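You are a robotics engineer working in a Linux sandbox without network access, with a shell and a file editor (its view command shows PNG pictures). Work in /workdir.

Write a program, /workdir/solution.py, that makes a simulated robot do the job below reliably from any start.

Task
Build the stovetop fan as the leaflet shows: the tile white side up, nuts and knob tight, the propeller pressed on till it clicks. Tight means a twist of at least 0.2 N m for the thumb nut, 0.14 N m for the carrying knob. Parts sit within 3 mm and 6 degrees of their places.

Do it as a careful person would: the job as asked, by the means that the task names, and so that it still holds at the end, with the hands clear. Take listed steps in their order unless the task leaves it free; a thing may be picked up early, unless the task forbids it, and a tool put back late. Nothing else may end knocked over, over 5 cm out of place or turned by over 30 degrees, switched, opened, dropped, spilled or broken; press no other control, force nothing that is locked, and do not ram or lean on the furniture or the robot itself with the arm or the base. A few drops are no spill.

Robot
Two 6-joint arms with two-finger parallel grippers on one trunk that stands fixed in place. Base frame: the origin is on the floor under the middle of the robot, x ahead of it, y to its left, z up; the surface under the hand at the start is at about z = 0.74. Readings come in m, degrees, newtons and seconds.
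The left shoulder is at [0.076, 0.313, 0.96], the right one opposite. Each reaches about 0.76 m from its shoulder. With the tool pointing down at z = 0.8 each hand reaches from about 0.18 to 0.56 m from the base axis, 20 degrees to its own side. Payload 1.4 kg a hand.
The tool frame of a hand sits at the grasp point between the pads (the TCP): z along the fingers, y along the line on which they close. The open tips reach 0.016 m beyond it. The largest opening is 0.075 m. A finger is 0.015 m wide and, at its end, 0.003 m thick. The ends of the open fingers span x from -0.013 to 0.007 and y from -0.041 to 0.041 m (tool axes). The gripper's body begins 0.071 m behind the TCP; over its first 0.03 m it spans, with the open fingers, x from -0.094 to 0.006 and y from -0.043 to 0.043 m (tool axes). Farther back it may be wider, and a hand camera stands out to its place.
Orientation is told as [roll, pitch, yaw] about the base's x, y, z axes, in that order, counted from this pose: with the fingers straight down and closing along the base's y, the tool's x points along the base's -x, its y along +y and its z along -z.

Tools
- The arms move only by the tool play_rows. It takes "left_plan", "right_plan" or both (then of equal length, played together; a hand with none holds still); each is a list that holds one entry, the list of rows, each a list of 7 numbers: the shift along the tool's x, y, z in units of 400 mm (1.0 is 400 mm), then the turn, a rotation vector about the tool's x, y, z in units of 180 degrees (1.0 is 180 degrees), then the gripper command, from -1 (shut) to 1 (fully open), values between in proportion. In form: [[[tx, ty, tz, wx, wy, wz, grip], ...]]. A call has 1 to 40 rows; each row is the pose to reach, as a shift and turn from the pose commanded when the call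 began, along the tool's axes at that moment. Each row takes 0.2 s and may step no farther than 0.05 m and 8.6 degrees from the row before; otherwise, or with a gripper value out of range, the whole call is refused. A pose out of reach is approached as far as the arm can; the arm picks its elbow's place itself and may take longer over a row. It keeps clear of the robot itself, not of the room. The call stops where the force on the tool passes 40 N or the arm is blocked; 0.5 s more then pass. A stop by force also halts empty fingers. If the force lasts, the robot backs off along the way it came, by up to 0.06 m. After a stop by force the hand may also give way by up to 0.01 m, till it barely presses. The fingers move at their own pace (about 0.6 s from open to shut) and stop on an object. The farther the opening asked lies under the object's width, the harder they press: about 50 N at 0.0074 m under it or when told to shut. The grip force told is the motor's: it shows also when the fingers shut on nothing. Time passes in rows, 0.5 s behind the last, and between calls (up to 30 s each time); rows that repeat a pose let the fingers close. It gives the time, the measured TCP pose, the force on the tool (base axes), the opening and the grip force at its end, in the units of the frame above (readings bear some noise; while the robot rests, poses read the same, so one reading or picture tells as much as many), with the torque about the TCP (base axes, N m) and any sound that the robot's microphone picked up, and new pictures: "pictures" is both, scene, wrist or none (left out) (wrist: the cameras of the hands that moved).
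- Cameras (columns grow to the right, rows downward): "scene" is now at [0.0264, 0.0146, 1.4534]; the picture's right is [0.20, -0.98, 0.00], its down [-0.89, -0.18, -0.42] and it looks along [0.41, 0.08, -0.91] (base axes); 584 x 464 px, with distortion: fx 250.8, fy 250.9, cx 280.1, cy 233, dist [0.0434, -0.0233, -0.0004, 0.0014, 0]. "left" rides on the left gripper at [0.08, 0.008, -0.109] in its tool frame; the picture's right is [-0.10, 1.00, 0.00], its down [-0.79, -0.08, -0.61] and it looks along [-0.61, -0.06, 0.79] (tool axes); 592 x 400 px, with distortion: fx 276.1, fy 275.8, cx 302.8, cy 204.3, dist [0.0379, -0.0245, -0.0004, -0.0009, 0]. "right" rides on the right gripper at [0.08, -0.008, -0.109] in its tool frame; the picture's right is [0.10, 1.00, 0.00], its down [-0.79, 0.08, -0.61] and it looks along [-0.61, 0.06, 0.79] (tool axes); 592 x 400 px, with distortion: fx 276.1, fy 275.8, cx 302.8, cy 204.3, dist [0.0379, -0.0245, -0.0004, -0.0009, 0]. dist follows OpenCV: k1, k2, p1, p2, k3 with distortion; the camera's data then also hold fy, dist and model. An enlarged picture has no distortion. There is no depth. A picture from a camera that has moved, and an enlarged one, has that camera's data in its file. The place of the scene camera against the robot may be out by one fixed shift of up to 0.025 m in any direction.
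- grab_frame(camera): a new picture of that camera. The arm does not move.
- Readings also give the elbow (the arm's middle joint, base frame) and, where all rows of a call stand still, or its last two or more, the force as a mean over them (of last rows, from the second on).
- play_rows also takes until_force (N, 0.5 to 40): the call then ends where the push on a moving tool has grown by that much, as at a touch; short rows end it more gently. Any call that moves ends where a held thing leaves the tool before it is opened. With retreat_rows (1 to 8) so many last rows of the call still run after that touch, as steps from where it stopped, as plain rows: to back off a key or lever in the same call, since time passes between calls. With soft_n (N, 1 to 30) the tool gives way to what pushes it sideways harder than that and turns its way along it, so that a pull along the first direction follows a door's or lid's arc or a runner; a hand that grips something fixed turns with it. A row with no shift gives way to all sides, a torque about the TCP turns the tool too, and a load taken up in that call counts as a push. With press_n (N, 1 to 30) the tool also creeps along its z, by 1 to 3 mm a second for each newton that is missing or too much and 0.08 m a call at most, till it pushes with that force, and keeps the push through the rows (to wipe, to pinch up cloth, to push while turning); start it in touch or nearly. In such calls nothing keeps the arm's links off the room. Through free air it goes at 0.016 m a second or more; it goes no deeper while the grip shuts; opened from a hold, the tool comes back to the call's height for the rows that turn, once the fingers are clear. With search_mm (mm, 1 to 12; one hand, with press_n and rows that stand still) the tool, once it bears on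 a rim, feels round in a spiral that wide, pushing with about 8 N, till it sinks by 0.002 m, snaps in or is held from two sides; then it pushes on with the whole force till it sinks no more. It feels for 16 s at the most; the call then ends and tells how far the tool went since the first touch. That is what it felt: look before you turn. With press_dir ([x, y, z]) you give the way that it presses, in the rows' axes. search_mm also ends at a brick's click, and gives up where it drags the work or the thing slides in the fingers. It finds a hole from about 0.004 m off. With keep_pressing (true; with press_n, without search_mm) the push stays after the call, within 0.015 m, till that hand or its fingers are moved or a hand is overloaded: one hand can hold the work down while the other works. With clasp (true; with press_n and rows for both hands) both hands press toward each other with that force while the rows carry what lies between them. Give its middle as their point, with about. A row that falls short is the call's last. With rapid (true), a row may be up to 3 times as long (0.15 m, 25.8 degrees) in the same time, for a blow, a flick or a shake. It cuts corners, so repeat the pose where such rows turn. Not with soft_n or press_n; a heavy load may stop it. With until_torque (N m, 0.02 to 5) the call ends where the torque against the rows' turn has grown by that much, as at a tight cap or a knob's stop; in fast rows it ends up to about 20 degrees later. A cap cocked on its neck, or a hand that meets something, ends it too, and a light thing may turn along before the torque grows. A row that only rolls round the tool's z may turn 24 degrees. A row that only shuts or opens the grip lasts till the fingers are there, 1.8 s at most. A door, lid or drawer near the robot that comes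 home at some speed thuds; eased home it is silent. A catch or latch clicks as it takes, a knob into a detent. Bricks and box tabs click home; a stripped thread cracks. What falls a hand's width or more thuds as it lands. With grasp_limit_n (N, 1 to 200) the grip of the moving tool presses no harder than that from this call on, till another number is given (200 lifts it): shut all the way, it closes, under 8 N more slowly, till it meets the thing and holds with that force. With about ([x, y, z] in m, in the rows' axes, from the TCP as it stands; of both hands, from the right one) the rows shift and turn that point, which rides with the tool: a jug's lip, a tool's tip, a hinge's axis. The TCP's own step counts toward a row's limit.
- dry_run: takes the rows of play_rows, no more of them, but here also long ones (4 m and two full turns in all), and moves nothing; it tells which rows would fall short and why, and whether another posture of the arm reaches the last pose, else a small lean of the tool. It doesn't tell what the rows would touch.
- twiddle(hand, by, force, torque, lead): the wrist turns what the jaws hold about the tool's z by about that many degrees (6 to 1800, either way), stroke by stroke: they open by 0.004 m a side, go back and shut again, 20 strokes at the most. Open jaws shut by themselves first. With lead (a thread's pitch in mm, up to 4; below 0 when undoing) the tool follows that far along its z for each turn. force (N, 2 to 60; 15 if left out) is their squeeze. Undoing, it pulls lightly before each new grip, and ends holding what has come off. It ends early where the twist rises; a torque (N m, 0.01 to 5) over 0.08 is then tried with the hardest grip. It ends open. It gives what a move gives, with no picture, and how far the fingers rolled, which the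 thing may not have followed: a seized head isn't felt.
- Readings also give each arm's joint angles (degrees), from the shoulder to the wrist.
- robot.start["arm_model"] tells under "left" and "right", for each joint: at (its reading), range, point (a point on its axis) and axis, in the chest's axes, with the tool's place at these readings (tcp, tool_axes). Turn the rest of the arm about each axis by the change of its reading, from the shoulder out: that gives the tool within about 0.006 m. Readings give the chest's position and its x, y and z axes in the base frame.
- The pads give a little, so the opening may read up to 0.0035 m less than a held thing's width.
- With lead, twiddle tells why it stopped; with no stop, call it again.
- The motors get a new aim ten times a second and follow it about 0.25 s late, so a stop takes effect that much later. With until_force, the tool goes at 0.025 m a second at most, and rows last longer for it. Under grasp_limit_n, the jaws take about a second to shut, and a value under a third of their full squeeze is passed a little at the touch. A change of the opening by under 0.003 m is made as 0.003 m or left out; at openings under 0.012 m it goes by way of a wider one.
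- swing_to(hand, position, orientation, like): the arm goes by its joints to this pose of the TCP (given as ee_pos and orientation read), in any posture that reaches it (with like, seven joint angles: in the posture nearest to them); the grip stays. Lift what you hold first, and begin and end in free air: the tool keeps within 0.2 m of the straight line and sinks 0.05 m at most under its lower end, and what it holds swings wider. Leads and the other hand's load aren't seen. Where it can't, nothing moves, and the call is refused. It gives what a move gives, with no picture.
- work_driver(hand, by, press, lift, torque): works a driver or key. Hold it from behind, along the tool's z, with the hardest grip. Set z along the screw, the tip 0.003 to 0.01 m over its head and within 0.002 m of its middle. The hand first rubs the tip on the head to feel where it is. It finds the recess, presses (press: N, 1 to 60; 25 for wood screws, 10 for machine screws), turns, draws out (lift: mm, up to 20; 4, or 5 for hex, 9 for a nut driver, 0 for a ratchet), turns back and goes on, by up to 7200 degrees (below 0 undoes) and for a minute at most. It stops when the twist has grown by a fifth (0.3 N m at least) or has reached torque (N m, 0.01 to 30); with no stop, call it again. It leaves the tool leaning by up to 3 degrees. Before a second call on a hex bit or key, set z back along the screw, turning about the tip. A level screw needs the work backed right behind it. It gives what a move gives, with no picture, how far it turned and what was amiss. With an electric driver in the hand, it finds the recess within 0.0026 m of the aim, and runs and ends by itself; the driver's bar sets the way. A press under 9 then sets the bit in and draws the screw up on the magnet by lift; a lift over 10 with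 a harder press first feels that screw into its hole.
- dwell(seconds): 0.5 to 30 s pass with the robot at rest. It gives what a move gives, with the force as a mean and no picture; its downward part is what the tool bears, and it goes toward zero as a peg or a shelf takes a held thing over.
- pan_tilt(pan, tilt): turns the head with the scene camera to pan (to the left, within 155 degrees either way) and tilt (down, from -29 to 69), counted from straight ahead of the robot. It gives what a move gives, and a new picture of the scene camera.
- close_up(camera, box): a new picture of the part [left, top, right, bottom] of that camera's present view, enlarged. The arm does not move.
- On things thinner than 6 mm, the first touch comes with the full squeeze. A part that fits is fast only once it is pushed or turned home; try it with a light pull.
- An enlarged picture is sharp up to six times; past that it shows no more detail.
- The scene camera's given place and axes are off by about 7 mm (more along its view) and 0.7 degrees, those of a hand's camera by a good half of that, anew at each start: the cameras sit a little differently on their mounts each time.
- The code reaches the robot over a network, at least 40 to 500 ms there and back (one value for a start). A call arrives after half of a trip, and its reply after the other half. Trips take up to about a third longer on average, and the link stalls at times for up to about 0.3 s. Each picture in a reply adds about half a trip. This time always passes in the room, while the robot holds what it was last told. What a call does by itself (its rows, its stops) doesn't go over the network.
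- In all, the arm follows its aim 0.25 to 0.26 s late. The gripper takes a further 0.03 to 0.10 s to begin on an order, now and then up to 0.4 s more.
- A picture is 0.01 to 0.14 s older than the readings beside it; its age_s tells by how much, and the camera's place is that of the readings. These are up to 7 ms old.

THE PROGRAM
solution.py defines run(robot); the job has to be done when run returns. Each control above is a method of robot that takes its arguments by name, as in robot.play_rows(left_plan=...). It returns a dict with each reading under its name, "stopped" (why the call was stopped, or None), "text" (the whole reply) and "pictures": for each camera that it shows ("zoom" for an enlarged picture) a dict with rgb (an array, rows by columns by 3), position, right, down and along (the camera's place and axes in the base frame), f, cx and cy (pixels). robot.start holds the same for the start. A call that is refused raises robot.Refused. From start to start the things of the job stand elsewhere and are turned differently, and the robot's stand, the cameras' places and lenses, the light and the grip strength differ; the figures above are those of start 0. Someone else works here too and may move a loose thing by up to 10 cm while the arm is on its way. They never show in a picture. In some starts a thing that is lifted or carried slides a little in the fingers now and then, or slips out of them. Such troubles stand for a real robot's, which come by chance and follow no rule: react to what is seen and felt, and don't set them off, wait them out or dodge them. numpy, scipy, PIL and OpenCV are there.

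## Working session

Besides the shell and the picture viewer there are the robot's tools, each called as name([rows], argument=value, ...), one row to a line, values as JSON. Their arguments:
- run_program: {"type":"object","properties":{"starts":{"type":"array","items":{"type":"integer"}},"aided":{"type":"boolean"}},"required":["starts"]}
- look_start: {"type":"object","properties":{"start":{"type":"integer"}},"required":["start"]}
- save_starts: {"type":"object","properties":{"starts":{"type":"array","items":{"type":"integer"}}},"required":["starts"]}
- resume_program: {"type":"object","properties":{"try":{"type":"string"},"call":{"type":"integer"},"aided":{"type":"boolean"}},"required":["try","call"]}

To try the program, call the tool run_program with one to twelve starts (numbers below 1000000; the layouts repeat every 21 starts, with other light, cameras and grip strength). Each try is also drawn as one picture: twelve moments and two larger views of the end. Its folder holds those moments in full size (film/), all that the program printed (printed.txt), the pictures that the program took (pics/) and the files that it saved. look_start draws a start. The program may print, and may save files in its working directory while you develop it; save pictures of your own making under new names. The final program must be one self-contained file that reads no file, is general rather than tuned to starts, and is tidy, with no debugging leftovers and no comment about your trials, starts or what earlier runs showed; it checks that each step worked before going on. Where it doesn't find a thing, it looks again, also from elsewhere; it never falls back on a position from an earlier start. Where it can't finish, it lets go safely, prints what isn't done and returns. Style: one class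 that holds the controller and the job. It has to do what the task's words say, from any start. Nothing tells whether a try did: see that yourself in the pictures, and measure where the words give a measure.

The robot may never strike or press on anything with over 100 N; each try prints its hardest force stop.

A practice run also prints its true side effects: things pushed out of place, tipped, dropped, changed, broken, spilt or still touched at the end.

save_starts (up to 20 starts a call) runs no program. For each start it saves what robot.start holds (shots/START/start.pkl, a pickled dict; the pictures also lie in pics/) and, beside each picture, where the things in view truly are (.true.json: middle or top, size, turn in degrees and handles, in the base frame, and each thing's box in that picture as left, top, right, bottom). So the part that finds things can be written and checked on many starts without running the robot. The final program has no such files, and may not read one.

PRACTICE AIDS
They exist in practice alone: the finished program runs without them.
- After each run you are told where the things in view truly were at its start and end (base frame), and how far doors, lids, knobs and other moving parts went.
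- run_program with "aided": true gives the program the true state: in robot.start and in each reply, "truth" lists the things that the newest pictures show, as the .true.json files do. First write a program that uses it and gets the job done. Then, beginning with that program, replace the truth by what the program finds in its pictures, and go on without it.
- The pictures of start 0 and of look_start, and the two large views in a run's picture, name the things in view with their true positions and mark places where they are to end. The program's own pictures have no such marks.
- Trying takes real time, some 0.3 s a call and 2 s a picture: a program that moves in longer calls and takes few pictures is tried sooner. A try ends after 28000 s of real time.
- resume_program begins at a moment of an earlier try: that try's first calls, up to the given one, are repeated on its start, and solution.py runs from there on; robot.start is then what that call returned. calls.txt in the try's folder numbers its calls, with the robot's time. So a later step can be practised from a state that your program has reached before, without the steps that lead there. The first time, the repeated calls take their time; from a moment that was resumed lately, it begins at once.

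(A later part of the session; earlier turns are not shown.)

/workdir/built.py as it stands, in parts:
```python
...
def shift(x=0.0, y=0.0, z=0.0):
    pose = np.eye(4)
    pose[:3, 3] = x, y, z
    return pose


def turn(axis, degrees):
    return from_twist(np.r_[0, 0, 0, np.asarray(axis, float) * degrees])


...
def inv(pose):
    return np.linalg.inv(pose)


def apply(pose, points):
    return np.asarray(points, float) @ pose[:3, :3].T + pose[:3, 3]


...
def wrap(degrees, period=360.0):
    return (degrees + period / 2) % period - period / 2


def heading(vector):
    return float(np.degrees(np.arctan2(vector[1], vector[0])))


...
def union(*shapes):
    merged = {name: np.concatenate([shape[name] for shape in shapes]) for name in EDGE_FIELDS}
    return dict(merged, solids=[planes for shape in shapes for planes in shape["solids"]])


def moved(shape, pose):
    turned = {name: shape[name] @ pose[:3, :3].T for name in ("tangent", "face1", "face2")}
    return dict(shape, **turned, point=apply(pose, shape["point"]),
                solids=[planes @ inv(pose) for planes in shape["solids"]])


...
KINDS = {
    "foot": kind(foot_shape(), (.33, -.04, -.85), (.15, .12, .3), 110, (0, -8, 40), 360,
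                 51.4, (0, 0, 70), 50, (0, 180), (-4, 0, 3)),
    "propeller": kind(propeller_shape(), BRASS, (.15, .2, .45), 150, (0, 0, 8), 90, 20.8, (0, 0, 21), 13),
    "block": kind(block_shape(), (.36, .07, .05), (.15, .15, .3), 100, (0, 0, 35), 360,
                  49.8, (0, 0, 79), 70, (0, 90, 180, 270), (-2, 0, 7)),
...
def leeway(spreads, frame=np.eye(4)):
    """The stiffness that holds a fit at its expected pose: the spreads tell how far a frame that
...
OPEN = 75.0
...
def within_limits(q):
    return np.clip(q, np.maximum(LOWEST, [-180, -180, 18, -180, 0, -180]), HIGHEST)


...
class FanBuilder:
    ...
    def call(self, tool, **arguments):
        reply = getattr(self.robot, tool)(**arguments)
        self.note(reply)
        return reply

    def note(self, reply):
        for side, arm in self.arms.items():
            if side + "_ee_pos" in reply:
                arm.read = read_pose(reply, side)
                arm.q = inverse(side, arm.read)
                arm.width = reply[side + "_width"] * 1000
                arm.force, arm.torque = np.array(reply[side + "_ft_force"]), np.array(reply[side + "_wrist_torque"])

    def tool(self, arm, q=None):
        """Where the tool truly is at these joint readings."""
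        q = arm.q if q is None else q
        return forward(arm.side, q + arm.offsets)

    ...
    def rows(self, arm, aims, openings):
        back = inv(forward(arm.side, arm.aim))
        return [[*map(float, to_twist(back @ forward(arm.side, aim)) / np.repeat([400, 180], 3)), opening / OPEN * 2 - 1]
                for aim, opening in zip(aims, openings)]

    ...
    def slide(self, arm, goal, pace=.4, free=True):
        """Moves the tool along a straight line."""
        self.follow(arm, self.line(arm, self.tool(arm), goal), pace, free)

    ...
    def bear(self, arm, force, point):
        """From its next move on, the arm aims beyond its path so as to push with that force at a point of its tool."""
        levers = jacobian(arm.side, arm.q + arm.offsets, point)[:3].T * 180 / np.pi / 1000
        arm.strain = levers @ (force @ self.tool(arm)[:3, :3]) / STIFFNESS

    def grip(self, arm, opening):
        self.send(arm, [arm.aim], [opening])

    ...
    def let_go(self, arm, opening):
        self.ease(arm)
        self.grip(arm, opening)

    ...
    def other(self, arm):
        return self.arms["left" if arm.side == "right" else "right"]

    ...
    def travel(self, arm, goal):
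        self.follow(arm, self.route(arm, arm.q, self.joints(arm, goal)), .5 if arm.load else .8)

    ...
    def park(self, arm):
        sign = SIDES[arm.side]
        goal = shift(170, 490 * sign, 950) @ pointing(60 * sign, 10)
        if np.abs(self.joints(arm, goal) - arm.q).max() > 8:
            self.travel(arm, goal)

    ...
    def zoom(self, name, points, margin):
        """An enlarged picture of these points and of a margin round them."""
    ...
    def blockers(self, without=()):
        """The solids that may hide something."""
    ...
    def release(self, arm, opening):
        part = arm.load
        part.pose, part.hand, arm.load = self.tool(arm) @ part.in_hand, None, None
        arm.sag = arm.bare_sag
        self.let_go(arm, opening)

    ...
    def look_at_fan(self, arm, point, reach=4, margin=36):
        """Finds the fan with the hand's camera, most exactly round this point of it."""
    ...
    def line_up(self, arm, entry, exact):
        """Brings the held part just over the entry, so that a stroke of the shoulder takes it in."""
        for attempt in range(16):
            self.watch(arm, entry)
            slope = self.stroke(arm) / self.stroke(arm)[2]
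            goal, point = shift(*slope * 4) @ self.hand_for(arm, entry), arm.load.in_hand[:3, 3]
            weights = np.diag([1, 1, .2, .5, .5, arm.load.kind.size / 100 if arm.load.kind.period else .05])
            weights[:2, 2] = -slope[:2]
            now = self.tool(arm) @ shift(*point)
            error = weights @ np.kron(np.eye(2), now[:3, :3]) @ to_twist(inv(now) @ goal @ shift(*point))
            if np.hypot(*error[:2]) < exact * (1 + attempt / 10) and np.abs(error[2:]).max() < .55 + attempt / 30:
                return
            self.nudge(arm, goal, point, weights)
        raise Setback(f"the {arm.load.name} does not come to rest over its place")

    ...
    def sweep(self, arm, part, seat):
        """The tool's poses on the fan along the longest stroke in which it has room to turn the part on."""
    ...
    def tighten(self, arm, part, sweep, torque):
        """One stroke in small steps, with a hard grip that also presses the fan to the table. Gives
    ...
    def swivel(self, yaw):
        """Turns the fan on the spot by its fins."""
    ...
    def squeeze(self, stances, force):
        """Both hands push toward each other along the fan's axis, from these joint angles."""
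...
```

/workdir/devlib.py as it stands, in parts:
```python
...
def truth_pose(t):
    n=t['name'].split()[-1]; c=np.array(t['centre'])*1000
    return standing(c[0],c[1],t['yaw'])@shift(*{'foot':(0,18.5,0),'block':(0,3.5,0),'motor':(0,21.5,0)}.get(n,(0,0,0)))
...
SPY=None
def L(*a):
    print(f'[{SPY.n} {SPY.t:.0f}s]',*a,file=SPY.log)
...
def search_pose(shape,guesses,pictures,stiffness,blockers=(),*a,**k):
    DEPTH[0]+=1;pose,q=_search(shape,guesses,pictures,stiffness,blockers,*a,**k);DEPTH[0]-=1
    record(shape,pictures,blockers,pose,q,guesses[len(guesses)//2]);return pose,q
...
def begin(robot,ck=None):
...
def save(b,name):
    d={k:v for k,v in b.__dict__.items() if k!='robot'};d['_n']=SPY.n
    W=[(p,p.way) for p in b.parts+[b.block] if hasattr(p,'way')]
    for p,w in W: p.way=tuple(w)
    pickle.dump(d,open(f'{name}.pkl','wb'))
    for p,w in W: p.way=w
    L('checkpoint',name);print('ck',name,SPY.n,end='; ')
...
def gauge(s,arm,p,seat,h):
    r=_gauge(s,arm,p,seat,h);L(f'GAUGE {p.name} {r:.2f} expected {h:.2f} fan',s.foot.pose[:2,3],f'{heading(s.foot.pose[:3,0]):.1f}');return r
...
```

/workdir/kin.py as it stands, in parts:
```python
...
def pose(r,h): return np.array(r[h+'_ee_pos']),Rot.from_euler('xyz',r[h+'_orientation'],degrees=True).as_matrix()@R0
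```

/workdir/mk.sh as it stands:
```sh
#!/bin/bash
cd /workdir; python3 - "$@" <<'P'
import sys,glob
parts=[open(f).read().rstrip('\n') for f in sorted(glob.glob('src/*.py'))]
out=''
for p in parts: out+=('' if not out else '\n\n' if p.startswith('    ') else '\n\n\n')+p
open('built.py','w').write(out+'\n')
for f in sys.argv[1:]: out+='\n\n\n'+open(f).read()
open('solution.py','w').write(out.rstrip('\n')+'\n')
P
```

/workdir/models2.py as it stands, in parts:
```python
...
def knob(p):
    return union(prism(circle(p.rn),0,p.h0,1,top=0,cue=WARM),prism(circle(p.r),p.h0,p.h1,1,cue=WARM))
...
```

```bash
cd /workdir; cat dev_nut.py; cat > dev_b.py <<'E'
def tru(b,tag=''):
    b.call('grab_frame',camera='scene')
    foot=next(t for t in SPY.truth if t['name'].endswith('foot'));F=truth_pose(foot)
    L('   TRUE',tag,foot['yaw'],[(np.round(apply(inv(F),np.array(t['centre'])*1000)).tolist(),round(wrap(t['yaw']-foot['yaw']),1)) for t in SPY.truth if 'nut' in t['name']])
@guarded
def run(robot):
    b=begin(robot,'059_start1/pressed.pkl');b.note(robot.start)
    r=b.rear;f=b.front
    tru(b)
    st={s:a.q for s,a in b.arms.items()}
    for a in (f,r): a.strain=np.zeros(6)
    plans={}
    for F in (30,20,10,0):
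        b.squeeze({s:a.q if F==0 else st[s] for s,a in b.arms.items()},F)
    p=f.load
    b.release(f,50);b.let_go(r,OPEN)
    b.slide(f,b.tool(f)@shift(z=-30));b.slide(r,b.tool(r)@shift(z=-40))
    tru(b)
    b.foot.pose=r.fan;b.look_at_fan(r,[0,0,100],15)
    b.park(f);b.park(r)
    save(b,'free')
    nut=SimpleNamespace(name='nut',kind=KINDS['nut'],shape=KINDS['nut'].shape,pose=None,hand=None,fitted=False,width=25.)
    fan=b.foot
    for sx in (-60,60):
        seat=shift(sx,0,90.6)
        nut.pose=fan.pose@seat
        sweeps={side:b.sweep(arm,nut,seat@shift(z=2.5)) for side,arm in b.arms.items()}
        L({s:len(v) for s,v in sweeps.items()})
        arm=b.arms[max(sweeps,key=lambda s:len(sweeps[s]))];sweep=sweeps[arm.side]
        if len(sweep)<3: continue
        b.park(b.other(arm));b.grip(arm,35);b.travel(arm,fan.pose@shift(z=22)@sweep[-1]);b.look_at_fan(arm,seat[:3,3],15)
        b.slide(arm,fan.pose@sweep[-1],free=False)
        for _ in range(4):
            t=b.tighten(arm,nut,sweep,.43);tru(b)
            if t>.38: break
            b.look_at_fan(arm,seat[:3,3])
        b.slide(arm,shift(z=22)@b.tool(arm))
E
./mk.sh devlib.py dev_b.py
```

```text
def height(b,a,n,seat):
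    fan=b.foot
    pic=b.look_at_fan(a,apply(seat,n.kind.middle))
    pose,q=fit_pose(n.shape,fan.pose@seat@shift(z=n.h),[pic],leeway([.1,.1,3,.1,.1,.1]),b.blockers([n]),2)
    n.h=(inv(fan.pose@seat)@pose)[2,3];n.pose=pose;L(f'HEIGHT {n.h:.2f} q {q:.2f} fan',fan.pose[:3,3],round(heading(fan.pose[:3,0]),1))
@guarded
def run(robot):
    b=begin(robot,'037_start1/nut1.pkl');b.note(robot.start)
    f=b.front;r=b.rear
    seat=shift(60*SIDES[f.side],0,90.6)
    n=b.choose('nut')
    n.h=6
    sw=b.sweep(f,n,seat@shift(z=2))
    keep=b.foot.pose
    b.steady(r,sw);L('steady',r.force,r.aim-r.q);b.foot.pose=keep
    b.slide(f,b.foot.pose@shift(z=20)@sw[-1]);height(b,f,n,seat)
    save(b,'held')
    b.slide(f,b.foot.pose@sw[-1],.4,False);b.look_at_fan(f,seat[:3,3]);L('hand',to_twist(inv(b.foot.pose@sw[-1])@b.tool(f)))
    hi=0
    for k in b.run_down(f,n,sw):
        L('stroke',k,f'T {b.twist(f):.2f} w {f.width:.1f} g',SPY.last['right_grasp_force'],'F',f.force,'lag',f.aim-f.q,'holder',r.force)
        hi+=b.twist(f)>.19
        if k%8==7 or hi>=3:
            b.grip(f,n.kind.width+8);b.slide(f,b.foot.pose@shift(z=20)@sw[-1]);height(b,f,n,seat)
            b.slide(f,b.foot.pose@sw[-1],.4,False);b.look_at_fan(f,seat[:3,3]);L('hand',to_twist(inv(b.foot.pose@sw[-1])@b.tool(f)))
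            if hi>=3 and n.h<1.5: break
            hi=0
    save(b,'down')
```

resume_program(try="059_start1", call=1575, aided=true)

```text
start 1: the program ran to its end; ended at 2738 s after 21 calls; force stops 0; side effects: none; picture: runs/061_start1/film.png
truly, at the start (base frame, m): fan foot middle [0.314, -0.025, 0.791], turned -60.0 degrees; round thermometer middle [0.57, -0.135, 0.747], turned -151.0 degrees; thermo tile middle [0.479, 0.093, 0.745], turned -38.0 degrees; finned block middle [0.587, 0.217, 0.79], turned -105.0 degrees; fan motor middle [0.453, -0.207, 0.755], turned -101.0 degrees; insulating spacer middle [0.545, 0.029, 0.745], turned 3.0 degrees; insulating spacer middle [0.477, 0.157, 0.745], turned 69.0 degrees; thumb nut middle [0.508, -0.279, 0.747], turned -176.0 degrees; thumb nut middle [0.381, -0.318, 0.747], turned 40.0 degrees; carrying knob middle [0.672, -0.027, 0.754], turned -23.0 degrees; propeller middle [0.539, -0.455, 0.755], turned 47.0 degrees
truly, at the end (base frame, m): fan foot middle [0.296, 0.052, 0.791], turned -4.0 degrees; thermo tile middle [0.298, 0.071, 0.819], turned -3.0 degrees; finned block middle [0.298, 0.066, 0.874], turned -4.0 degrees; fan motor middle [0.295, 0.022, 0.878], turned -4.0 degrees; insulating spacer middle [0.238, 0.075, 0.819], turned -14.0 degrees; insulating spacer middle [0.358, 0.066, 0.819], turned 52.0 degrees; thumb nut middle [0.357, 0.066, 0.838], turned -176.0 degrees; thumb nut middle [0.237, 0.075, 0.838], turned -147.0 degrees; carrying knob middle [0.298, 0.07, 0.931], turned 40.0 degrees; propeller middle [0.293, -0.002, 0.878], turned -170.0 degrees
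ck free 1591; EXC Setback('the fan does not show')
```

```bash
cd /workdir; cat runs/061_start1/log.txt | cut -c1-220 | tail -50
```

```text
[1576 0s] ODD grab_frame {'taken': ''}
[1576 0s]    TRUE  -5.0 [([60.0, -0.0, 99.0], -172.0), ([-60.0, 0.0, 99.0], -143.0)]
[1585 2698s]     mv r  d [-6.4 -5.5  3.7  3.9 -6.2 -2.8] err [-0.39 -0.27  0.18 -0.38 -0.16  0.52] mm [ 0.7 -1.4  1.7] F [-0.8  0.3 -0.1] sag [-0.1  0.3 -0.1  0.3 -0.2 -0.2]
[1586 2702s]     mv l  d [ -8.6  -0.1  -6.8  27.9  -2.9 -22.4] err [ 0.08 -0.12 -0.04  0.07  0.14  0.07] mm [-0.  -0.1  0.3] F [ 0.9  0.1 -1. ] sag [ 0.2  0.4  0.4 -0.8  0.6  0.6]
[1587 2702s] ODD grab_frame {'taken': ''}
[1587 2702s]    TRUE  -4.0 [([60.0, -0.0, 98.0], -172.0), ([-60.0, 0.0, 98.0], -143.0)]
[1589 2702s]   fit fan q=0.24 at [295.24  62.99 738.64] yaw -3.0 tilt 3.7 d [-0.18  3.96 -2.97  4.41 -0.33 -0.2 ]
[1589 2702s]   fit fan q=0.61 at [285.56  61.59 737.05] yaw -7.6 tilt 0.4 d [-9.77  2.05 -4.61 -0.42 -0.03 -4.83]
[1590 2712s]     mv r  d [-85.4 -21.1 -48.3 133.5  55.3  34.5] err [ 0.18 -0.56  0.65 -0.72  0.05  0.17] mm [ 0.7  0.3 -0.7] F [ 0.   1.3 -0.5] sag [-0.  -0.   0.3 -0.1 -0.2 -0.1]
[1591 2719s]     mv l  d [-68.3 -15.6 -18.5  32.9  70.1  81. ] err [-0.01 -1.08  0.27  0.52 -0.79 -0.7 ] mm [-0.2 -3.7  2.5] F [-0.2 -0.5  1. ] sag [ 0.2 -0.1  0.5 -0.6  0.2  0.3]
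[1591 2719s] checkpoint free
[1591 2719s] {'left': 0, 'right': 4}
[1594 2738s]     mv r  d [131.8  44.1 -33.6   0.5   0.  -90.6] err [-0.15  0.41  0.04  0.24  0.11 -0.16] mm [ 0.9 -2.2 -2.9] F [ 0.  -1.4  0.1] sag [-0.1  0.2  0.3  0.  -0.2 -0.2]
[1596 2738s]   fit fan q=0.26 at [283.51  56.74 738.67] yaw -9.1 tilt 1.7 d [-1.38 -5.08  1.58 -0.92  1.09 -1.51]
[1596 2738s]   fit fan q=0.40 at [287.53  53.27 736.22] yaw -0.3 tilt 2.3 d [ 3.05 -7.98 -0.83 -2.26  0.18  7.33]
[1596 2738s] Traceback (most recent call last):
  File "solution.py", line 1815, in run
    try: f(robot)
         ~^^^^^^^
  File "solution.py", line 1894, in run
    b.park(b.other(arm));b.grip(arm,35);b.travel(arm,fan.pose@shift(z=22)@sweep[-1]);b.look_at_fan(arm,seat[:3,3],15)
                                                                                     ~~~~~~~~~~~~~^^^^^^^^^^^^^^^^^^^
  File "solution.py", line 1303, in look_at_fan
    raise Setback("the fan does not show")
<run_path>.Setback: the fan does not show
```

```bash
cd /workdir; cat > dev_b.py <<'E'
def tru(b,tag=''):
    b.call('grab_frame',camera='scene')
    foot=next(t for t in SPY.truth if t['name'].endswith('foot'));F=truth_pose(foot)
    L('   TRUE',tag,foot['yaw'],[(np.round(apply(inv(F),np.array(t['centre'])*1000)).tolist(),round(wrap(t['yaw']-foot['yaw']),1)) for t in SPY.truth if 'nut' in t['name']])
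@guarded
def run(robot):
    b=begin(robot,'046_start1/knob.pkl');b.note(robot.start)
    r=b.rear;f=b.front
    b.park(f);b.park(r);tru(b)
    nut=SimpleNamespace(name='nut',kind=KINDS['nut'],shape=KINDS['nut'].shape,pose=None,hand=None,fitted=False,width=25.)
    fan=b.foot
    for sx in (-60,60):
        seat=shift(sx,0,90.6)
        nut.pose=fan.pose@seat
        sweeps={side:b.sweep(arm,nut,seat@shift(z=2.5)) for side,arm in b.arms.items()}
        L({s:len(v) for s,v in sweeps.items()})
        arm=b.arms[max(sweeps,key=lambda s:len(sweeps[s]))];sweep=sweeps[arm.side]
        if len(sweep)<3: continue
        b.park(b.other(arm));b.grip(arm,35);b.travel(arm,fan.pose@shift(z=22)@sweep[-1]);b.look_at_fan(arm,seat[:3,3],15)
        b.slide(arm,fan.pose@sweep[-1],free=False)
        for _ in range(4):
            t=b.tighten(arm,nut,sweep,.43)
            if t>.38: break
            b.look_at_fan(arm,seat[:3,3])
        b.slide(arm,shift(z=22)@b.tool(arm));b.park(arm);tru(b)
E
./mk.sh devlib.py dev_b.py; ./lg 046 220 | grep "TIGHTEN\|RUN_DOWN\|GAUGE\|checkp"
```

```text
[768 1294s] checkpoint nut1
[807 1350s] checkpoint nut2on
[814 1364s] GAUGE nut 5.40 expected 6.00 fan [297.86  68.79] -20.0
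[831 1437s] RUN_DOWN left 19 (6,) None T [0.03 0.05 0.05 0.04 0.06 0.03] fan [297.65  68.75] -20.2 hand [ 3.    0.81  3.23 -0.81]
[834 1439s] GAUGE nut 4.26 expected 3.90 fan [298.15  67.93] -20.3
[851 1510s] RUN_DOWN left 19 (6,) None T [0.06 0.06 0.03 0.05 0.05 0.06] fan [297.85  67.82] -20.3 hand [ 2.71  1.58  3.33 -0.76]
[854 1512s] GAUGE nut 2.38 expected 2.76 fan [298.51  67.71] -20.3
[871 1584s] RUN_DOWN left 19 (6,) None T [0.06 0.06 0.05 0.09 0.08 0.04] fan [298.67  68.49] -20.4 hand [ 3.37  1.11  2.62 -0.84]
[874 1586s] GAUGE nut 0.83 expected 0.88 fan [298.82  67.85] -20.4
[899 1620s] TIGHTEN left 19 (0.43,) 0.08035467402337416 T [0.08 0.08 0.07 0.07 0.04 0.07 0.05 0.09 0.06 0.06 0.1 ] fan [299.79  68.03] -20.1 hand [-0.6   1.67  0.86  9.69]
[922 1649s] TIGHTEN left 19 (0.43,) 0.07843688114114558 T [0.06 0.03 0.05 0.05 0.08 0.08 0.07 0.06 0.05 0.07 0.06] fan [296.61  67.52] -20.4 hand [-0.81  2.61 -1.32  8.76]
[945 1679s] TIGHTEN left 19 (0.43,) 0.08509272845958536 T [0.05 0.08 0.09 0.06 0.06 0.08 0.06 0.04 0.08 0.04 0.08] fan [295.04  67.23] -20.8 hand [-1.38  2.19  0.91  8.  ]
[968 1708s] TIGHTEN left 19 (0.43,) 0.08180607735448756 T [0.09 0.05 0.05 0.08 0.06 0.03 0.05 0.05 0.04 0.06 0.1 ] fan [293.49  66.8 ] -21.3 hand [-1.41  1.25  0.05  8.37]
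[997 1743s] TIGHTEN left 19 (0.43,) 0.08236687014277634 T [0.03 0.06 0.03 0.03 0.07 0.02 0.03 0.07 0.09 0.07 0.06] fan [293.43  66.46] -21.5 hand [-0.31  0.63  0.29  7.92]
[1022 1773s] TIGHTEN left 19 (0.43,) 0.4356095015172411 T [0.08 0.05 0.02 0.06 0.1  0.07 0.14 0.25 0.31 0.34 0.38 0.41 0.46] fan [292.27  66.74] -21.9 hand [-0.02  0.47  0.63 -8.72]
[1023 1775s] checkpoint nut2tight
[1028 1783s] checkpoint nut2
[1099 1897s] checkpoint knobon
[1106 1913s] GAUGE knob 6.60 expected 6.00 fan [296.88  65.87] -22.1
[1119 1975s] RUN_DOWN left 25 (4,) None T [0.04 0.06 0.07 0.07] fan [296.78  65.87] -22.0 hand [-2.88 -0.87 -0.35 -0.41]
[1122 1977s] GAUGE knob 5.28 expected 5.27 fan [297.01  65.5 ] -22.1
[1135 2036s] RUN_DOWN left 25 (4,) None T [0.07 0.03 0.03 0.09] fan [296.63  65.83] -22.1 hand [-4.23 -0.99  1.18 -1.08]
[1138 2038s] GAUGE knob 3.88 expected 3.95 fan [297.07  65.19] -22.2
[1151 2098s] RUN_DOWN left 25 (4,) None T [0.04 0.03 0.01 0.04] fan [296.86  65.96] -22.1 hand [-1.88 -1.16  1.55 -0.63]
[1154 2100s] GAUGE knob 2.58 expected 2.54 fan [297.11  65.65] -22.1
[1167 2160s] RUN_DOWN left 25 (4,) None T [0.05 0.01 0.06 0.02] fan [295.95  65.2 ] -22.3 hand [-1.63 -1.18  1.47 -0.76]
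[1170 2162s] GAUGE knob 1.24 expected 1.25 fan [296.42  65.46] -22.3
[1177 2183s] RUN_DOWN left 25 (1,) None T [0.04] fan [296.2   65.35] -22.3 hand [-2.69 -0.95  2.02 -0.62]
[1180 2184s] GAUGE knob 1.02 expected 0.91 fan [296.74  65.01] -22.3
[1209 2224s] TIGHTEN left 25 (0.34,) 0.2500906512907218 T [ 0.    0.05  0.05 -0.01  0.03  0.02  0.06  0.06  0.01  0.04  0.14  0.11  0.06  0.12  0.12  0.23  0.23  0.27] fan [295.81  64.78] -21.8 hand [ 1.12 -1.5   1.31 -0
[1222 2242s] TIGHTEN left 25 (0.34,) 0.44010396333005714 T [0.21 0.23 0.38 0.5 ] fan [295.73  64.59] -22.0 hand [  -2.81   -1.96    1.11 -104.29]
[1223 2245s] checkpoint knobtight
[1228 2251s] checkpoint knob
```

resume_program(try="046_start1", call=1228, aided=true)

```text
start 1: the program ran to its end; ended at 2362 s after 61 calls; force stops 0; side effects: none; picture: runs/062_start1/film.png
truly, at the start (base frame, m): fan foot middle [0.314, -0.025, 0.791], turned -60.0 degrees; round thermometer middle [0.57, -0.135, 0.747], turned -151.0 degrees; thermo tile middle [0.479, 0.093, 0.745], turned -38.0 degrees; finned block middle [0.587, 0.217, 0.79], turned -105.0 degrees; fan motor middle [0.453, -0.207, 0.755], turned -101.0 degrees; insulating spacer middle [0.545, 0.029, 0.745], turned 3.0 degrees; insulating spacer middle [0.477, 0.157, 0.745], turned 69.0 degrees; thumb nut middle [0.508, -0.279, 0.747], turned -176.0 degrees; thumb nut middle [0.381, -0.318, 0.747], turned 40.0 degrees; carrying knob middle [0.672, -0.027, 0.754], turned -23.0 degrees; propeller middle [0.539, -0.455, 0.755], turned 47.0 degrees
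truly, at the end (base frame, m): fan foot middle [0.296, 0.057, 0.791], turned -22.0 degrees; round thermometer middle [0.281, 0.02, 0.755], turned -119.0 degrees; thermo tile middle [0.302, 0.074, 0.819], turned -21.0 degrees; finned block middle [0.301, 0.071, 0.874], turned -22.0 degrees; fan motor middle [0.453, -0.207, 0.755], turned -101.0 degrees; insulating spacer middle [0.247, 0.096, 0.819], turned -36.0 degrees; insulating spacer middle [0.359, 0.052, 0.819], turned 35.0 degrees; thumb nut middle [0.358, 0.052, 0.838], turned 99.0 degrees; thumb nut middle [0.247, 0.096, 0.838], turned 138.0 degrees; carrying knob middle [0.682, 0.115, 0.754], turned -77.0 degrees; propeller middle [0.539, -0.455, 0.755], turned 47.0 degrees
```

```bash
cd /workdir; ./lg 062 240 | tail -30; ls runs/062_start1 runs/046_start1 | head -60; head -c 600 runs/046_start1/calls.txt
```

```text
[1230 2258s] ODD grab_frame {'taken': ''}
[1230 2258s]    TRUE  -21.0 [([60.0, 0.0, 98.0], -178.0), ([-60.0, 0.0, 98.0], 162.0)]
[1230 2258s] {'left': 0, 'right': 13}
[1254 2296s] TIGHTEN right 13 (0.43,) 0.5393526309291592 T [0.6] fan [297.72  67.5 ] -22.3 hand [  0.92   2.98   2.25 -55.34]
[1258 2314s] ODD grab_frame {'taken': ''}
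[1258 2314s]    TRUE  -22.0 [([59.0, 0.0, 98.0], -178.0), ([-60.0, -1.0, 98.0], 160.0)]
[1258 2314s] {'left': 19, 'right': 15}
[1286 2354s] TIGHTEN left 19 (0.43,) 0.4358105453952994 T [0.05 0.06 0.04 0.05 0.14 0.2  0.33 0.41 0.44 0.43] fan [292.24  66.26] -22.4 hand [  0.73  -0.18   0.53 -28.85]
[1289 2362s] ODD grab_frame {'taken': ''}
[1289 2362s]    TRUE  -22.0 [([59.0, 0.0, 98.0], 121.0), ([-60.0, -1.0, 98.0], 160.0)]
runs/046_start1:
calls.txt
film
film.png
fits
fits.pkl
kd.pkl
knob.pkl
knobon.pkl
knobtight.pkl
log.txt
nut1.pkl
nut2.pkl
nut2on.pkl
nut2tight.pkl
pics
printed.txt
solution.py

runs/062_start1:
calls.txt
film
film.png
fits
fits.pkl
kd.pkl
log.txt
mv.pkl
pics
printed.txt
solution.py
1 3.1 s play_rows
2 4.3 s play_rows
3 4.6 s close_up
4 8.5 s play_rows
5 9.7 s play_rows
6 10.0 s close_up
7 11.9 s pan_tilt
8 16.0 s play_rows
9 20.1 s play_rows
10 20.4 s close_up
11 20.8 s close_up
12 21.2 s close_up
13 21.7 s close_up
14 22.1 s close_up
15 22.5 s close_up
16 23.0 s close_up
17 23.4 s close_up
18 24.5 s close_up
19 26.9 s close_up
20 28.1 s close_up
21 30.8 s close_up
22 33.7 s close_up
23 35.9 s close_up
24 37.0 s close_up
25 37.7 s close_up
26 38.3 s close_up
27 39.0 s close_up
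28 39.6 s close_up
29 40.2 s close_up
30 40.9 s close_up
31 47.6 s play_rows
32 47.9 s close_up
```

```bash
cd /workdir; cat > dev_b.py <<'E'
def tru(b,tag=''):
    b.call('grab_frame',camera='scene')
    foot=next(t for t in SPY.truth if t['name'].endswith('foot'));F=truth_pose(foot)
    L('   TRUE',tag,foot['centre'],foot['yaw'],foot['tilt'],[(np.round(apply(inv(F),np.array(t['centre'])*1000)).tolist(),round(wrap(t['yaw']-foot['yaw']),1)) for t in SPY.truth if 'nut' in t['name'] or 'knob' in t['name'] or 'block' in t['name']])
def squeeze(self, stances, force, extra):
        plans = {}
        for arm, sign in ((self.front, 1), (self.rear, -1)):
            self.bear(arm, sign * force * self.foot.pose[:3, 1] +extra[arm.side], [0, 0, 10])
            aim = within_limits(stances[arm.side] - arm.sag + arm.strain)
            plans[arm.side + "_plan"] = [self.rows(arm, [*np.linspace(arm.aim, aim, 9)[1:], aim, aim], [0] * 10)]
            arm.aim = aim
        return self.call("play_rows", **plans)
@guarded
def run(robot):
    b=begin(robot,'059_start1/braced.pkl');b.note(robot.start)
    r=b.rear;f=b.front
    tru(b)
    st={s:a.q for s,a in b.arms.items()}
    for F in (4,8,12,16,20,24,28,32,36,40,44,30,20):
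        rep=b.squeeze(st,F)
        L('F',F,f.force,r.force,f.torque,r.torque,rep.get('heard'))
        tru(b)
        if rep['stopped']: return
    for ex in ((0,0,-8),(-8,0,-8),(-14,0,-8),(8,0,-8),(14,0,-8),(-14,0,-14),(14,0,-14),(0,0,-2)):
        rep=squeeze(b,st,20,{'left':np.array(ex),'right':-2*Z})
        L('EX',ex,f.force,r.force,f.torque,r.torque,rep.get('heard'))
        tru(b)
        if rep['stopped']: return
E
./mk.sh devlib.py dev_b.py
```

```text
(no output)
```

resume_program(try="059_start1", call=1540, aided=true)

```text
start 1: the program ran to its end; ended at 2699 s after 43 calls; force stops 0; side effects: fan sink is still touched; fan wheel is still touched; picture: runs/063_start1/film.png
truly, at the start (base frame, m): fan foot middle [0.314, -0.025, 0.791], turned -60.0 degrees; round thermometer middle [0.57, -0.135, 0.747], turned -151.0 degrees; thermo tile middle [0.479, 0.093, 0.745], turned -38.0 degrees; finned block middle [0.587, 0.217, 0.79], turned -105.0 degrees; fan motor middle [0.453, -0.207, 0.755], turned -101.0 degrees; insulating spacer middle [0.545, 0.029, 0.745], turned 3.0 degrees; insulating spacer middle [0.477, 0.157, 0.745], turned 69.0 degrees; thumb nut middle [0.508, -0.279, 0.747], turned -176.0 degrees; thumb nut middle [0.381, -0.318, 0.747], turned 40.0 degrees; carrying knob middle [0.672, -0.027, 0.754], turned -23.0 degrees; propeller middle [0.539, -0.455, 0.755], turned 47.0 degrees
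truly, at the end (base frame, m): fan foot middle [0.3, 0.05, 0.791], turned -4.0 degrees; round thermometer middle [0.297, 0.011, 0.755], turned -99.0 degrees; thermo tile middle [0.302, 0.069, 0.819], turned -3.0 degrees; finned block middle [0.302, 0.065, 0.874], turned -4.0 degrees; fan motor middle [0.298, 0.021, 0.879], turned -4.0 degrees; insulating spacer middle [0.242, 0.074, 0.819], turned -18.0 degrees; insulating spacer middle [0.362, 0.064, 0.819], turned 52.0 degrees; thumb nut middle [0.361, 0.065, 0.838], turned -172.0 degrees; thumb nut middle [0.242, 0.073, 0.838], turned 5.0 degrees; carrying knob middle [0.302, 0.068, 0.931], turned 40.0 degrees; propeller middle [0.297, -0.003, 0.879], turned 175.0 degrees
```

```bash
cd /workdir; ./lg 063 240 | grep -v ODD | tail -50
```

```text
[1541 0s]    TRUE  [0.303, 0.054, 0.791] -3.0 0 [([-1.0, -5.0, 134.0], 0.0), ([59.0, -0.0, 98.0], -172.0), ([-61.0, -1.0, 98.0], 161.0), ([-1.0, -2.0, 190.0], 44.0)]
[1542 2633s] F 4 [ 1.1  0.6 -2.3] [2.6 2.6 0.1] [ 0.03 -0.04 -0.03] [-0.15  0.18  0.03] None
[1543 2633s]    TRUE  [0.303, 0.054, 0.791] -3.0 0 [([-1.0, -5.0, 134.0], 0.0), ([59.0, -0.0, 98.0], -172.0), ([-61.0, -1.0, 98.0], 161.0), ([-1.0, -2.0, 190.0], 44.0)]
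[1544 2637s] F 8 [ 1.4 -1.1 -1.4] [-0.1  2.7  0.3] [-0.04  0.04 -0.02] [ 0.1   0.18 -0.09] None
[1545 2637s]    TRUE  [0.302, 0.053, 0.792] -3.0 0 [([0.0, -3.0, 134.0], 0.0), ([60.0, 1.0, 98.0], -172.0), ([-60.0, 0.0, 98.0], 161.0), ([0.0, -0.0, 191.0], 44.0)]
[1546 2640s] F 12 [-0.6 -7.2  0.7] [ 0.9  5.6 -0.3] [ 0.02  0.04 -0.02] [-0.12  0.22 -0.05] None
[1547 2640s]    TRUE  [0.301, 0.052, 0.792] -3.0 0 [([0.0, -3.0, 134.0], 0.0), ([60.0, 1.0, 98.0], -172.0), ([-60.0, 0.0, 98.0], 161.0), ([0.0, -0.0, 190.0], 44.0)]
[1548 2643s] F 16 [ 0.  -9.7 -2.4] [ 0.8 10.1  1. ] [0.12 0.   0.05] [-0.03  0.15 -0.22] None
[1549 2643s]    TRUE  [0.301, 0.052, 0.792] -3.0 0 [([-1.0, -4.0, 134.0], 0.0), ([60.0, 1.0, 98.0], -172.0), ([-60.0, 0.0, 98.0], 161.0), ([0.0, -0.0, 191.0], 44.0)]
[1550 2646s] F 20 [  0.1 -11.9  -1.9] [ 1.9  9.8 -0.2] [ 0.17 -0.05 -0.11] [-0.09  0.23  0.22] None
[1551 2646s]    TRUE  [0.301, 0.052, 0.792] -3.0 0 [([-1.0, -4.0, 135.0], 0.0), ([60.0, -0.0, 98.0], -172.0), ([-60.0, 0.0, 98.0], 160.0), ([-1.0, -1.0, 191.0], 44.0)]
[1552 2650s] F 24 [ -1.7 -14.8  -1.3] [ 0.  11.4 -3.1] [ 0.13 -0.03 -0.31] [-0.33  0.14  0.42] None
[1553 2650s]    TRUE  [0.3, 0.052, 0.792] -4.0 0 [([-1.0, -4.0, 135.0], 0.0), ([60.0, 1.0, 98.0], -172.0), ([-60.0, -1.0, 98.0], 161.0), ([-1.0, -1.0, 191.0], 44.0)]
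[1554 2653s] F 28 [ -1.9 -18.5  -0.6] [ 0.3 13.6 -2.7] [ 0.04 -0.06 -0.3 ] [-0.27  0.17  0.45] None
[1555 2653s]    TRUE  [0.3, 0.052, 0.792] -4.0 0 [([-1.0, -5.0, 135.0], 0.0), ([60.0, 1.0, 99.0], -172.0), ([-60.0, -1.0, 98.0], 161.0), ([-1.0, -1.0, 191.0], 44.0)]
[1556 2656s] F 32 [ -2.5 -23.1   0.6] [ 1.9 19.7 -2.7] [ 0.11 -0.06 -0.3 ] [-0.29  0.2   0.35] snap
[1557 2656s]    TRUE  [0.299, 0.052, 0.792] -4.0 0 [([-1.0, -5.0, 135.0], 0.0), ([60.0, -0.0, 99.0], -172.0), ([-59.0, -1.0, 98.0], 161.0), ([-1.0, -2.0, 191.0], 44.0)]
[1558 2660s] F 36 [ -3.  -25.2   1.4] [ 3.2 21.  -4.3] [ 0.13 -0.09 -0.43] [-0.44  0.28  0.65] None
[1559 2660s]    TRUE  [0.299, 0.052, 0.792] -4.0 0 [([-1.0, -5.0, 135.0], 0.0), ([60.0, -0.0, 99.0], -172.0), ([-60.0, 0.0, 98.0], 161.0), ([-1.0, -1.0, 191.0], 44.0)]
[1560 2663s] F 40 [ -2.9 -28.5  -0.6] [ 4.3 25.2 -3.8] [ 0.25 -0.05 -0.45] [-0.35  0.14  0.45] None
[1561 2663s]    TRUE  [0.298, 0.053, 0.792] -5.0 1 [([-1.0, -5.0, 135.0], 0.0), ([60.0, -0.0, 99.0], -172.0), ([-61.0, -1.0, 98.0], 161.0), ([-1.0, -2.0, 191.0], 44.0)]
[1562 2666s] F 44 [ -3.2 -31.2   0.6] [ 3.1 29.8 -4.3] [ 0.16 -0.08 -0.46] [-0.42  0.14  0.51] None
[1563 2666s]    TRUE  [0.297, 0.053, 0.792] -5.0 1 [([-1.0, -5.0, 135.0], 0.0), ([60.0, -0.0, 100.0], -172.0), ([-61.0, 0.0, 98.0], 161.0), ([-2.0, -2.0, 191.0], 44.0)]
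[1564 2669s] F 30 [ -3.  -22.3   3.6] [ 0.3 25.5  0. ] [ 0.09  0.07 -0.23] [-0.14 -0.19  0.18] None
[1565 2669s]    TRUE  [0.297, 0.052, 0.791] -4.0 0 [([-1.0, -4.0, 134.0], -1.0), ([60.0, -0.0, 98.0], -172.0), ([-60.0, 0.0, 98.0], 160.0), ([-0.0, -0.0, 190.0], 44.0)]
[1566 2672s] F 20 [ -1.1 -13.1   2.5] [-0.1 17.1  3.6] [-0.06  0.08 -0.17] [ 0.31 -0.38  0.15] None
[1567 2672s]    TRUE  [0.297, 0.052, 0.792] -4.0 0 [([0.0, -4.0, 134.0], 0.0), ([60.0, -0.0, 98.0], -172.0), ([-60.0, 0.0, 98.0], 161.0), ([-0.0, -0.0, 190.0], 44.0)]
[1568 2676s] EX (0, 0, -8) [ -0.7 -11.9   0.5] [ 0.2 14.3  4.8] [-0.04  0.05 -0.24] [-0.07 -0.23  0.16] None
[1569 2676s]    TRUE  [0.296, 0.052, 0.791] -5.0 0 [([1.0, -4.0, 134.0], 1.0), ([60.0, 1.0, 98.0], -167.0), ([-60.0, -1.0, 98.0], 9.0), ([1.0, -1.0, 191.0], 45.0)]
[1570 2679s] EX (-8, 0, -8) [ -1.3 -13.1   0.6] [ 6.6 15.3  8. ] [-0.01  0.01 -0.25] [-0.04 -0.29  0.54] None
[1571 2679s]    TRUE  [0.296, 0.052, 0.791] -5.0 0 [([-0.0, -4.0, 134.0], 0.0), ([60.0, -0.0, 98.0], -167.0), ([-61.0, -1.0, 98.0], 9.0), ([1.0, -1.0, 191.0], 45.0)]
[1572 2682s] EX (-14, 0, -8) [ -3.3 -15.9   3.1] [ 9.2 12.7  6.5] [ 0.    0.02 -0.26] [-0.03 -0.46  0.64] None
[1573 2682s]    TRUE  [0.293, 0.052, 0.791] -5.0 0 [([1.0, -4.0, 134.0], 0.0), ([61.0, -0.0, 98.0], -168.0), ([-60.0, 0.0, 98.0], 8.0), ([0.0, -0.0, 191.0], 44.0)]
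[1574 2685s] EX (8, 0, -8) [ -0.1 -12.3   1.1] [-5.3 13.2  2.5] [ 0.08  0.06 -0.03] [-0.26  0.07 -0.37] None
[1575 2685s]    TRUE  [0.297, 0.051, 0.791] -4.0 0 [([1.0, -4.0, 134.0], 0.0), ([60.0, -0.0, 98.0], -168.0), ([-59.0, 0.0, 98.0], 8.0), ([1.0, -1.0, 191.0], 44.0)]
[1576 2689s] EX (14, 0, -8) [  1.3 -10.4   0.4] [-6.5 12.   2.7] [0.01 0.12 0.03] [-0.12  0.76 -0.6 ] None
[1577 2689s]    TRUE  [0.303, 0.05, 0.791] -3.0 0 [([0.0, -3.0, 134.0], 0.0), ([60.0, -0.0, 98.0], -168.0), ([-60.0, 0.0, 98.0], 8.0), ([0.0, -0.0, 191.0], 44.0)]
[1578 2692s] EX (-14, 0, -14) [ -0.8 -13.9   1.1] [10.  11.5  9.7] [ 0.06  0.03 -0.3 ] [-0.03 -0.48  0.69] None
[1579 2692s]    TRUE  [0.297, 0.051, 0.791] -5.0 0 [([1.0, -4.0, 134.0], 0.0), ([60.0, -0.0, 98.0], -168.0), ([-60.0, 0.0, 98.0], 9.0), ([0.0, -0.0, 190.0], 44.0)]
[1580 2695s] EX (14, 0, -14) [ 0.6 -9.5 -1.7] [-8.4 10.9  7.4] [-0.03  0.02 -0.05] [-0.04  0.51 -0.49] None
[1581 2695s]    TRUE  [0.3, 0.05, 0.791] -4.0 0 [([1.0, -3.0, 134.0], 0.0), ([60.0, 1.0, 98.0], -168.0), ([-59.0, 0.0, 98.0], 9.0), ([1.0, -0.0, 191.0], 44.0)]
[1582 2698s] EX (0, 0, -2) [ -0.1 -13.4   0.2] [ 1.5  9.9 -2. ] [ 0.03 -0.01 -0.06] [0.22 0.11 0.01] None
[1583 2698s]    TRUE  [0.3, 0.05, 0.791] -4.0 0 [([1.0, -3.0, 134.0], 0.0), ([60.0, 1.0, 98.0], -168.0), ([-59.0, 0.0, 98.0], 9.0), ([1.0, -0.0, 191.0], 44.0)]
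```

```bash
cd /workdir; cat > dev_b.py <<'E'
def tru(b,tag=''):
    b.call('grab_frame',camera='scene')
    foot=next(t for t in SPY.truth if t['name'].endswith('foot'));F=truth_pose(foot)
    L('   TRUE',tag,foot['centre'],foot['yaw'],foot['tilt'],[(np.round(apply(inv(F),np.array(t['centre'])*1000)).tolist(),round(wrap(t['yaw']-foot['yaw']),1)) for t in SPY.truth if 'nut' in t['name'] or 'knob' in t['name'] or 'block' in t['name']])
@guarded
def run(robot):
    b=begin(robot,'059_start1/braced.pkl');st={s:a.q for s,a in b.arms.items()};b.note(robot.start)
    r=b.rear;f=b.front;fan=b.foot
    for arm, sign in ((f, 1), (r, -1)):
        b.bear(arm, sign * 20 * fan.pose[:3, 1] - 2 * Z, [0, 0, 10]);arm.aim=within_limits(st[arm.side] - arm.sag + arm.strain)
    for F in (10,0): b.squeeze(st,F)
    p=f.load;seat=b.seats['motor']@shift(0,-31.5,15)@turn(X,90)
    seat=seat@turn(Z,heading((inv(fan.pose@seat)@b.tool(f)@p.in_hand)[:3,0]))
    b.release(f,50);b.let_go(r,OPEN)
    b.slide(f,b.tool(f)@shift(z=-30));b.slide(r,b.tool(r)@shift(z=-40))
    tru(b)
    b.park(f);b.park(r)
    fan.pose=b.head.fan;p.pose=fan.pose@seat;b.look_at_fan(b.head,[0,-60,130],15)
    pic=b.zoom('scene',apply(fan.pose@seat,p.shape['point']),10)
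    p.pose,q=search_pose(p.shape,[fan.pose@seat@turn(Z,a) for a in range(-45,45,5)],[pic],leeway([2,2,2,2,2,10]),b.blockers([p]),3)
    fan.shape=union(fan.shape,moved(p.shape,inv(fan.pose)@p.pose));b.parts=[x for x in b.parts if x is not p]
    save(b,'free')
    nut=SimpleNamespace(name='nut',kind=KINDS['nut'],shape=KINDS['nut'].shape,pose=None,hand=None,fitted=False,width=25.)
    for sx in (-60,60):
        seat=shift(sx,0,90.6)
        nut.pose=fan.pose@seat
        sweeps={side:b.sweep(arm,nut,seat@shift(z=2.5)) for side,arm in b.arms.items()}
        L({s:len(v) for s,v in sweeps.items()})
        arm=b.arms[max(sweeps,key=lambda s:len(sweeps[s]))];sweep=sweeps[arm.side]
        if len(sweep)<3:
            b.swivel(-30)
            sweeps={side:b.sweep(arm,nut,seat@shift(z=2.5)) for side,arm in b.arms.items()}
            L({s:len(v) for s,v in sweeps.items()})
            arm=b.arms[max(sweeps,key=lambda s:len(sweeps[s]))];sweep=sweeps[arm.side]
        b.park(b.other(arm));b.grip(arm,35);b.travel(arm,fan.pose@shift(z=22)@sweep[-1]);b.look_at_fan(arm,seat[:3,3],15)
        b.gauge(arm,nut,seat,0)
        b.slide(arm,fan.pose@sweep[-1],free=False)
        for _ in range(12):
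            t=b.tighten(arm,nut,sweep,.43)
            if t>.38: break
            b.look_at_fan(arm,seat[:3,3])
        b.slide(arm,shift(z=22)@b.tool(arm));b.park(arm);tru(b)
E
./mk.sh devlib.py dev_b.py
```

```text
(no output)
```

resume_program(try="063_start1", call=1583, aided=true)

```text
start 1: the program ran to its end; ended at 2755 s after 21 calls; force stops 0; side effects: none; picture: runs/064_start1/film.png
truly, at the start (base frame, m): fan foot middle [0.314, -0.025, 0.791], turned -60.0 degrees; round thermometer middle [0.57, -0.135, 0.747], turned -151.0 degrees; thermo tile middle [0.479, 0.093, 0.745], turned -38.0 degrees; finned block middle [0.587, 0.217, 0.79], turned -105.0 degrees; fan motor middle [0.453, -0.207, 0.755], turned -101.0 degrees; insulating spacer middle [0.545, 0.029, 0.745], turned 3.0 degrees; insulating spacer middle [0.477, 0.157, 0.745], turned 69.0 degrees; thumb nut middle [0.508, -0.279, 0.747], turned -176.0 degrees; thumb nut middle [0.381, -0.318, 0.747], turned 40.0 degrees; carrying knob middle [0.672, -0.027, 0.754], turned -23.0 degrees; propeller middle [0.539, -0.455, 0.755], turned 47.0 degrees
truly, at the end (base frame, m): fan foot middle [0.3, 0.05, 0.791], turned -4.0 degrees; thermo tile middle [0.301, 0.069, 0.819], turned -3.0 degrees; finned block middle [0.302, 0.065, 0.874], turned -4.0 degrees; fan motor middle [0.298, 0.02, 0.878], turned -4.0 degrees; insulating spacer middle [0.242, 0.074, 0.819], turned -18.0 degrees; insulating spacer middle [0.362, 0.064, 0.819], turned 52.0 degrees; thumb nut middle [0.361, 0.065, 0.838], turned -172.0 degrees; thumb nut middle [0.242, 0.073, 0.838], turned 5.0 degrees; carrying knob middle [0.302, 0.068, 0.931], turned 40.0 degrees; propeller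 middle [0.297, -0.004, 0.878], turned -170.0 degrees
ck free 1554; EXC Setback('the nut does not show on its stud')
```

```bash
cd /workdir; ./lg 064 240 | grep -v ODD | tail -50
```

```text
[1549 2715s]    TRUE  [0.3, 0.05, 0.791] -4.0 0 [([1.0, -3.0, 134.0], 0.0), ([60.0, 1.0, 98.0], -168.0), ([-59.0, 0.0, 98.0], 9.0), ([1.0, -0.0, 191.0], 44.0)]
[1554 2730s] checkpoint free
[1554 2730s] {'left': 4, 'right': 6}
[1561 2752s] Traceback (most recent call last):
<run_path>.Setback: the nut does not show on its stud
```

```bash
cd /workdir; python3 - <<'E'
s=open('dev_b.py').read()
a=s.index("    b=begin(robot,'059");c=s.index("    nut=SimpleNamespace")
s=s[:a]+"    b=begin(robot,'064_start1/free.pkl');b.note(robot.start);fan=b.foot\n"+s[c:]
s=s.replace("        b.gauge(arm,nut,seat,0)\n","").replace("range(12)","range(16)")
open('dev_b.py','w').write(s)
E
./mk.sh devlib.py dev_b.py; tail -12 runs/064_start1/calls.txt
```

```text
1593 2722.6 s play_rows
1594 2729.8 s play_rows
1595 2730.1 s close_up
1596 2730.6 s close_up
1597 2733.3 s close_up
1598 2735.2 s play_rows
1599 2745.1 s play_rows
1600 2751.9 s play_rows
1601 2752.2 s close_up
1602 2752.7 s close_up
1603 2754.6 s close_up
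1604 2755.0 s close_up
```

resume_program(try="064_start1", call=1597, aided=true)

```text
start 1: the program ran to its end; ended at 2788 s after 33 calls; force stops 0; side effects: none; picture: runs/065_start1/film.png
truly, at the start (base frame, m): fan foot middle [0.314, -0.025, 0.791], turned -60.0 degrees; round thermometer middle [0.57, -0.135, 0.747], turned -151.0 degrees; thermo tile middle [0.479, 0.093, 0.745], turned -38.0 degrees; finned block middle [0.587, 0.217, 0.79], turned -105.0 degrees; fan motor middle [0.453, -0.207, 0.755], turned -101.0 degrees; insulating spacer middle [0.545, 0.029, 0.745], turned 3.0 degrees; insulating spacer middle [0.477, 0.157, 0.745], turned 69.0 degrees; thumb nut middle [0.508, -0.279, 0.747], turned -176.0 degrees; thumb nut middle [0.381, -0.318, 0.747], turned 40.0 degrees; carrying knob middle [0.672, -0.027, 0.754], turned -23.0 degrees; propeller middle [0.539, -0.455, 0.755], turned 47.0 degrees
truly, at the end (base frame, m): fan foot middle [0.3, 0.05, 0.791], turned -4.0 degrees; thermo tile middle [0.301, 0.069, 0.819], turned -3.0 degrees; finned block middle [0.302, 0.065, 0.874], turned -4.0 degrees; fan motor middle [0.298, 0.02, 0.878], turned -4.0 degrees; insulating spacer middle [0.242, 0.074, 0.819], turned -18.0 degrees; insulating spacer middle [0.362, 0.064, 0.819], turned 52.0 degrees; thumb nut middle [0.361, 0.065, 0.838], turned -171.0 degrees; thumb nut middle [0.242, 0.073, 0.838], turned -23.0 degrees; carrying knob middle [0.302, 0.068, 0.931], turned 40.0 degrees; propeller middle [0.297, -0.004, 0.878], turned -170.0 degrees
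EXC Setback('the fan does not show')
```

```bash
cd /workdir; ./lg 065 240 | grep -v ODD | tail -50
```

```text
[1554 0s] {'left': 4, 'right': 6}
[1579 2779s] TIGHTEN right 6 (0.43,) 0.07070650097752398 T [0.1  0.05 0.04] fan [295.99  62.52] -4.3 hand [ 0.05  0.08 -0.53 -0.8 ]
[1587 2787s] Traceback (most recent call last):
<run_path>.Setback: the fan does not show
```

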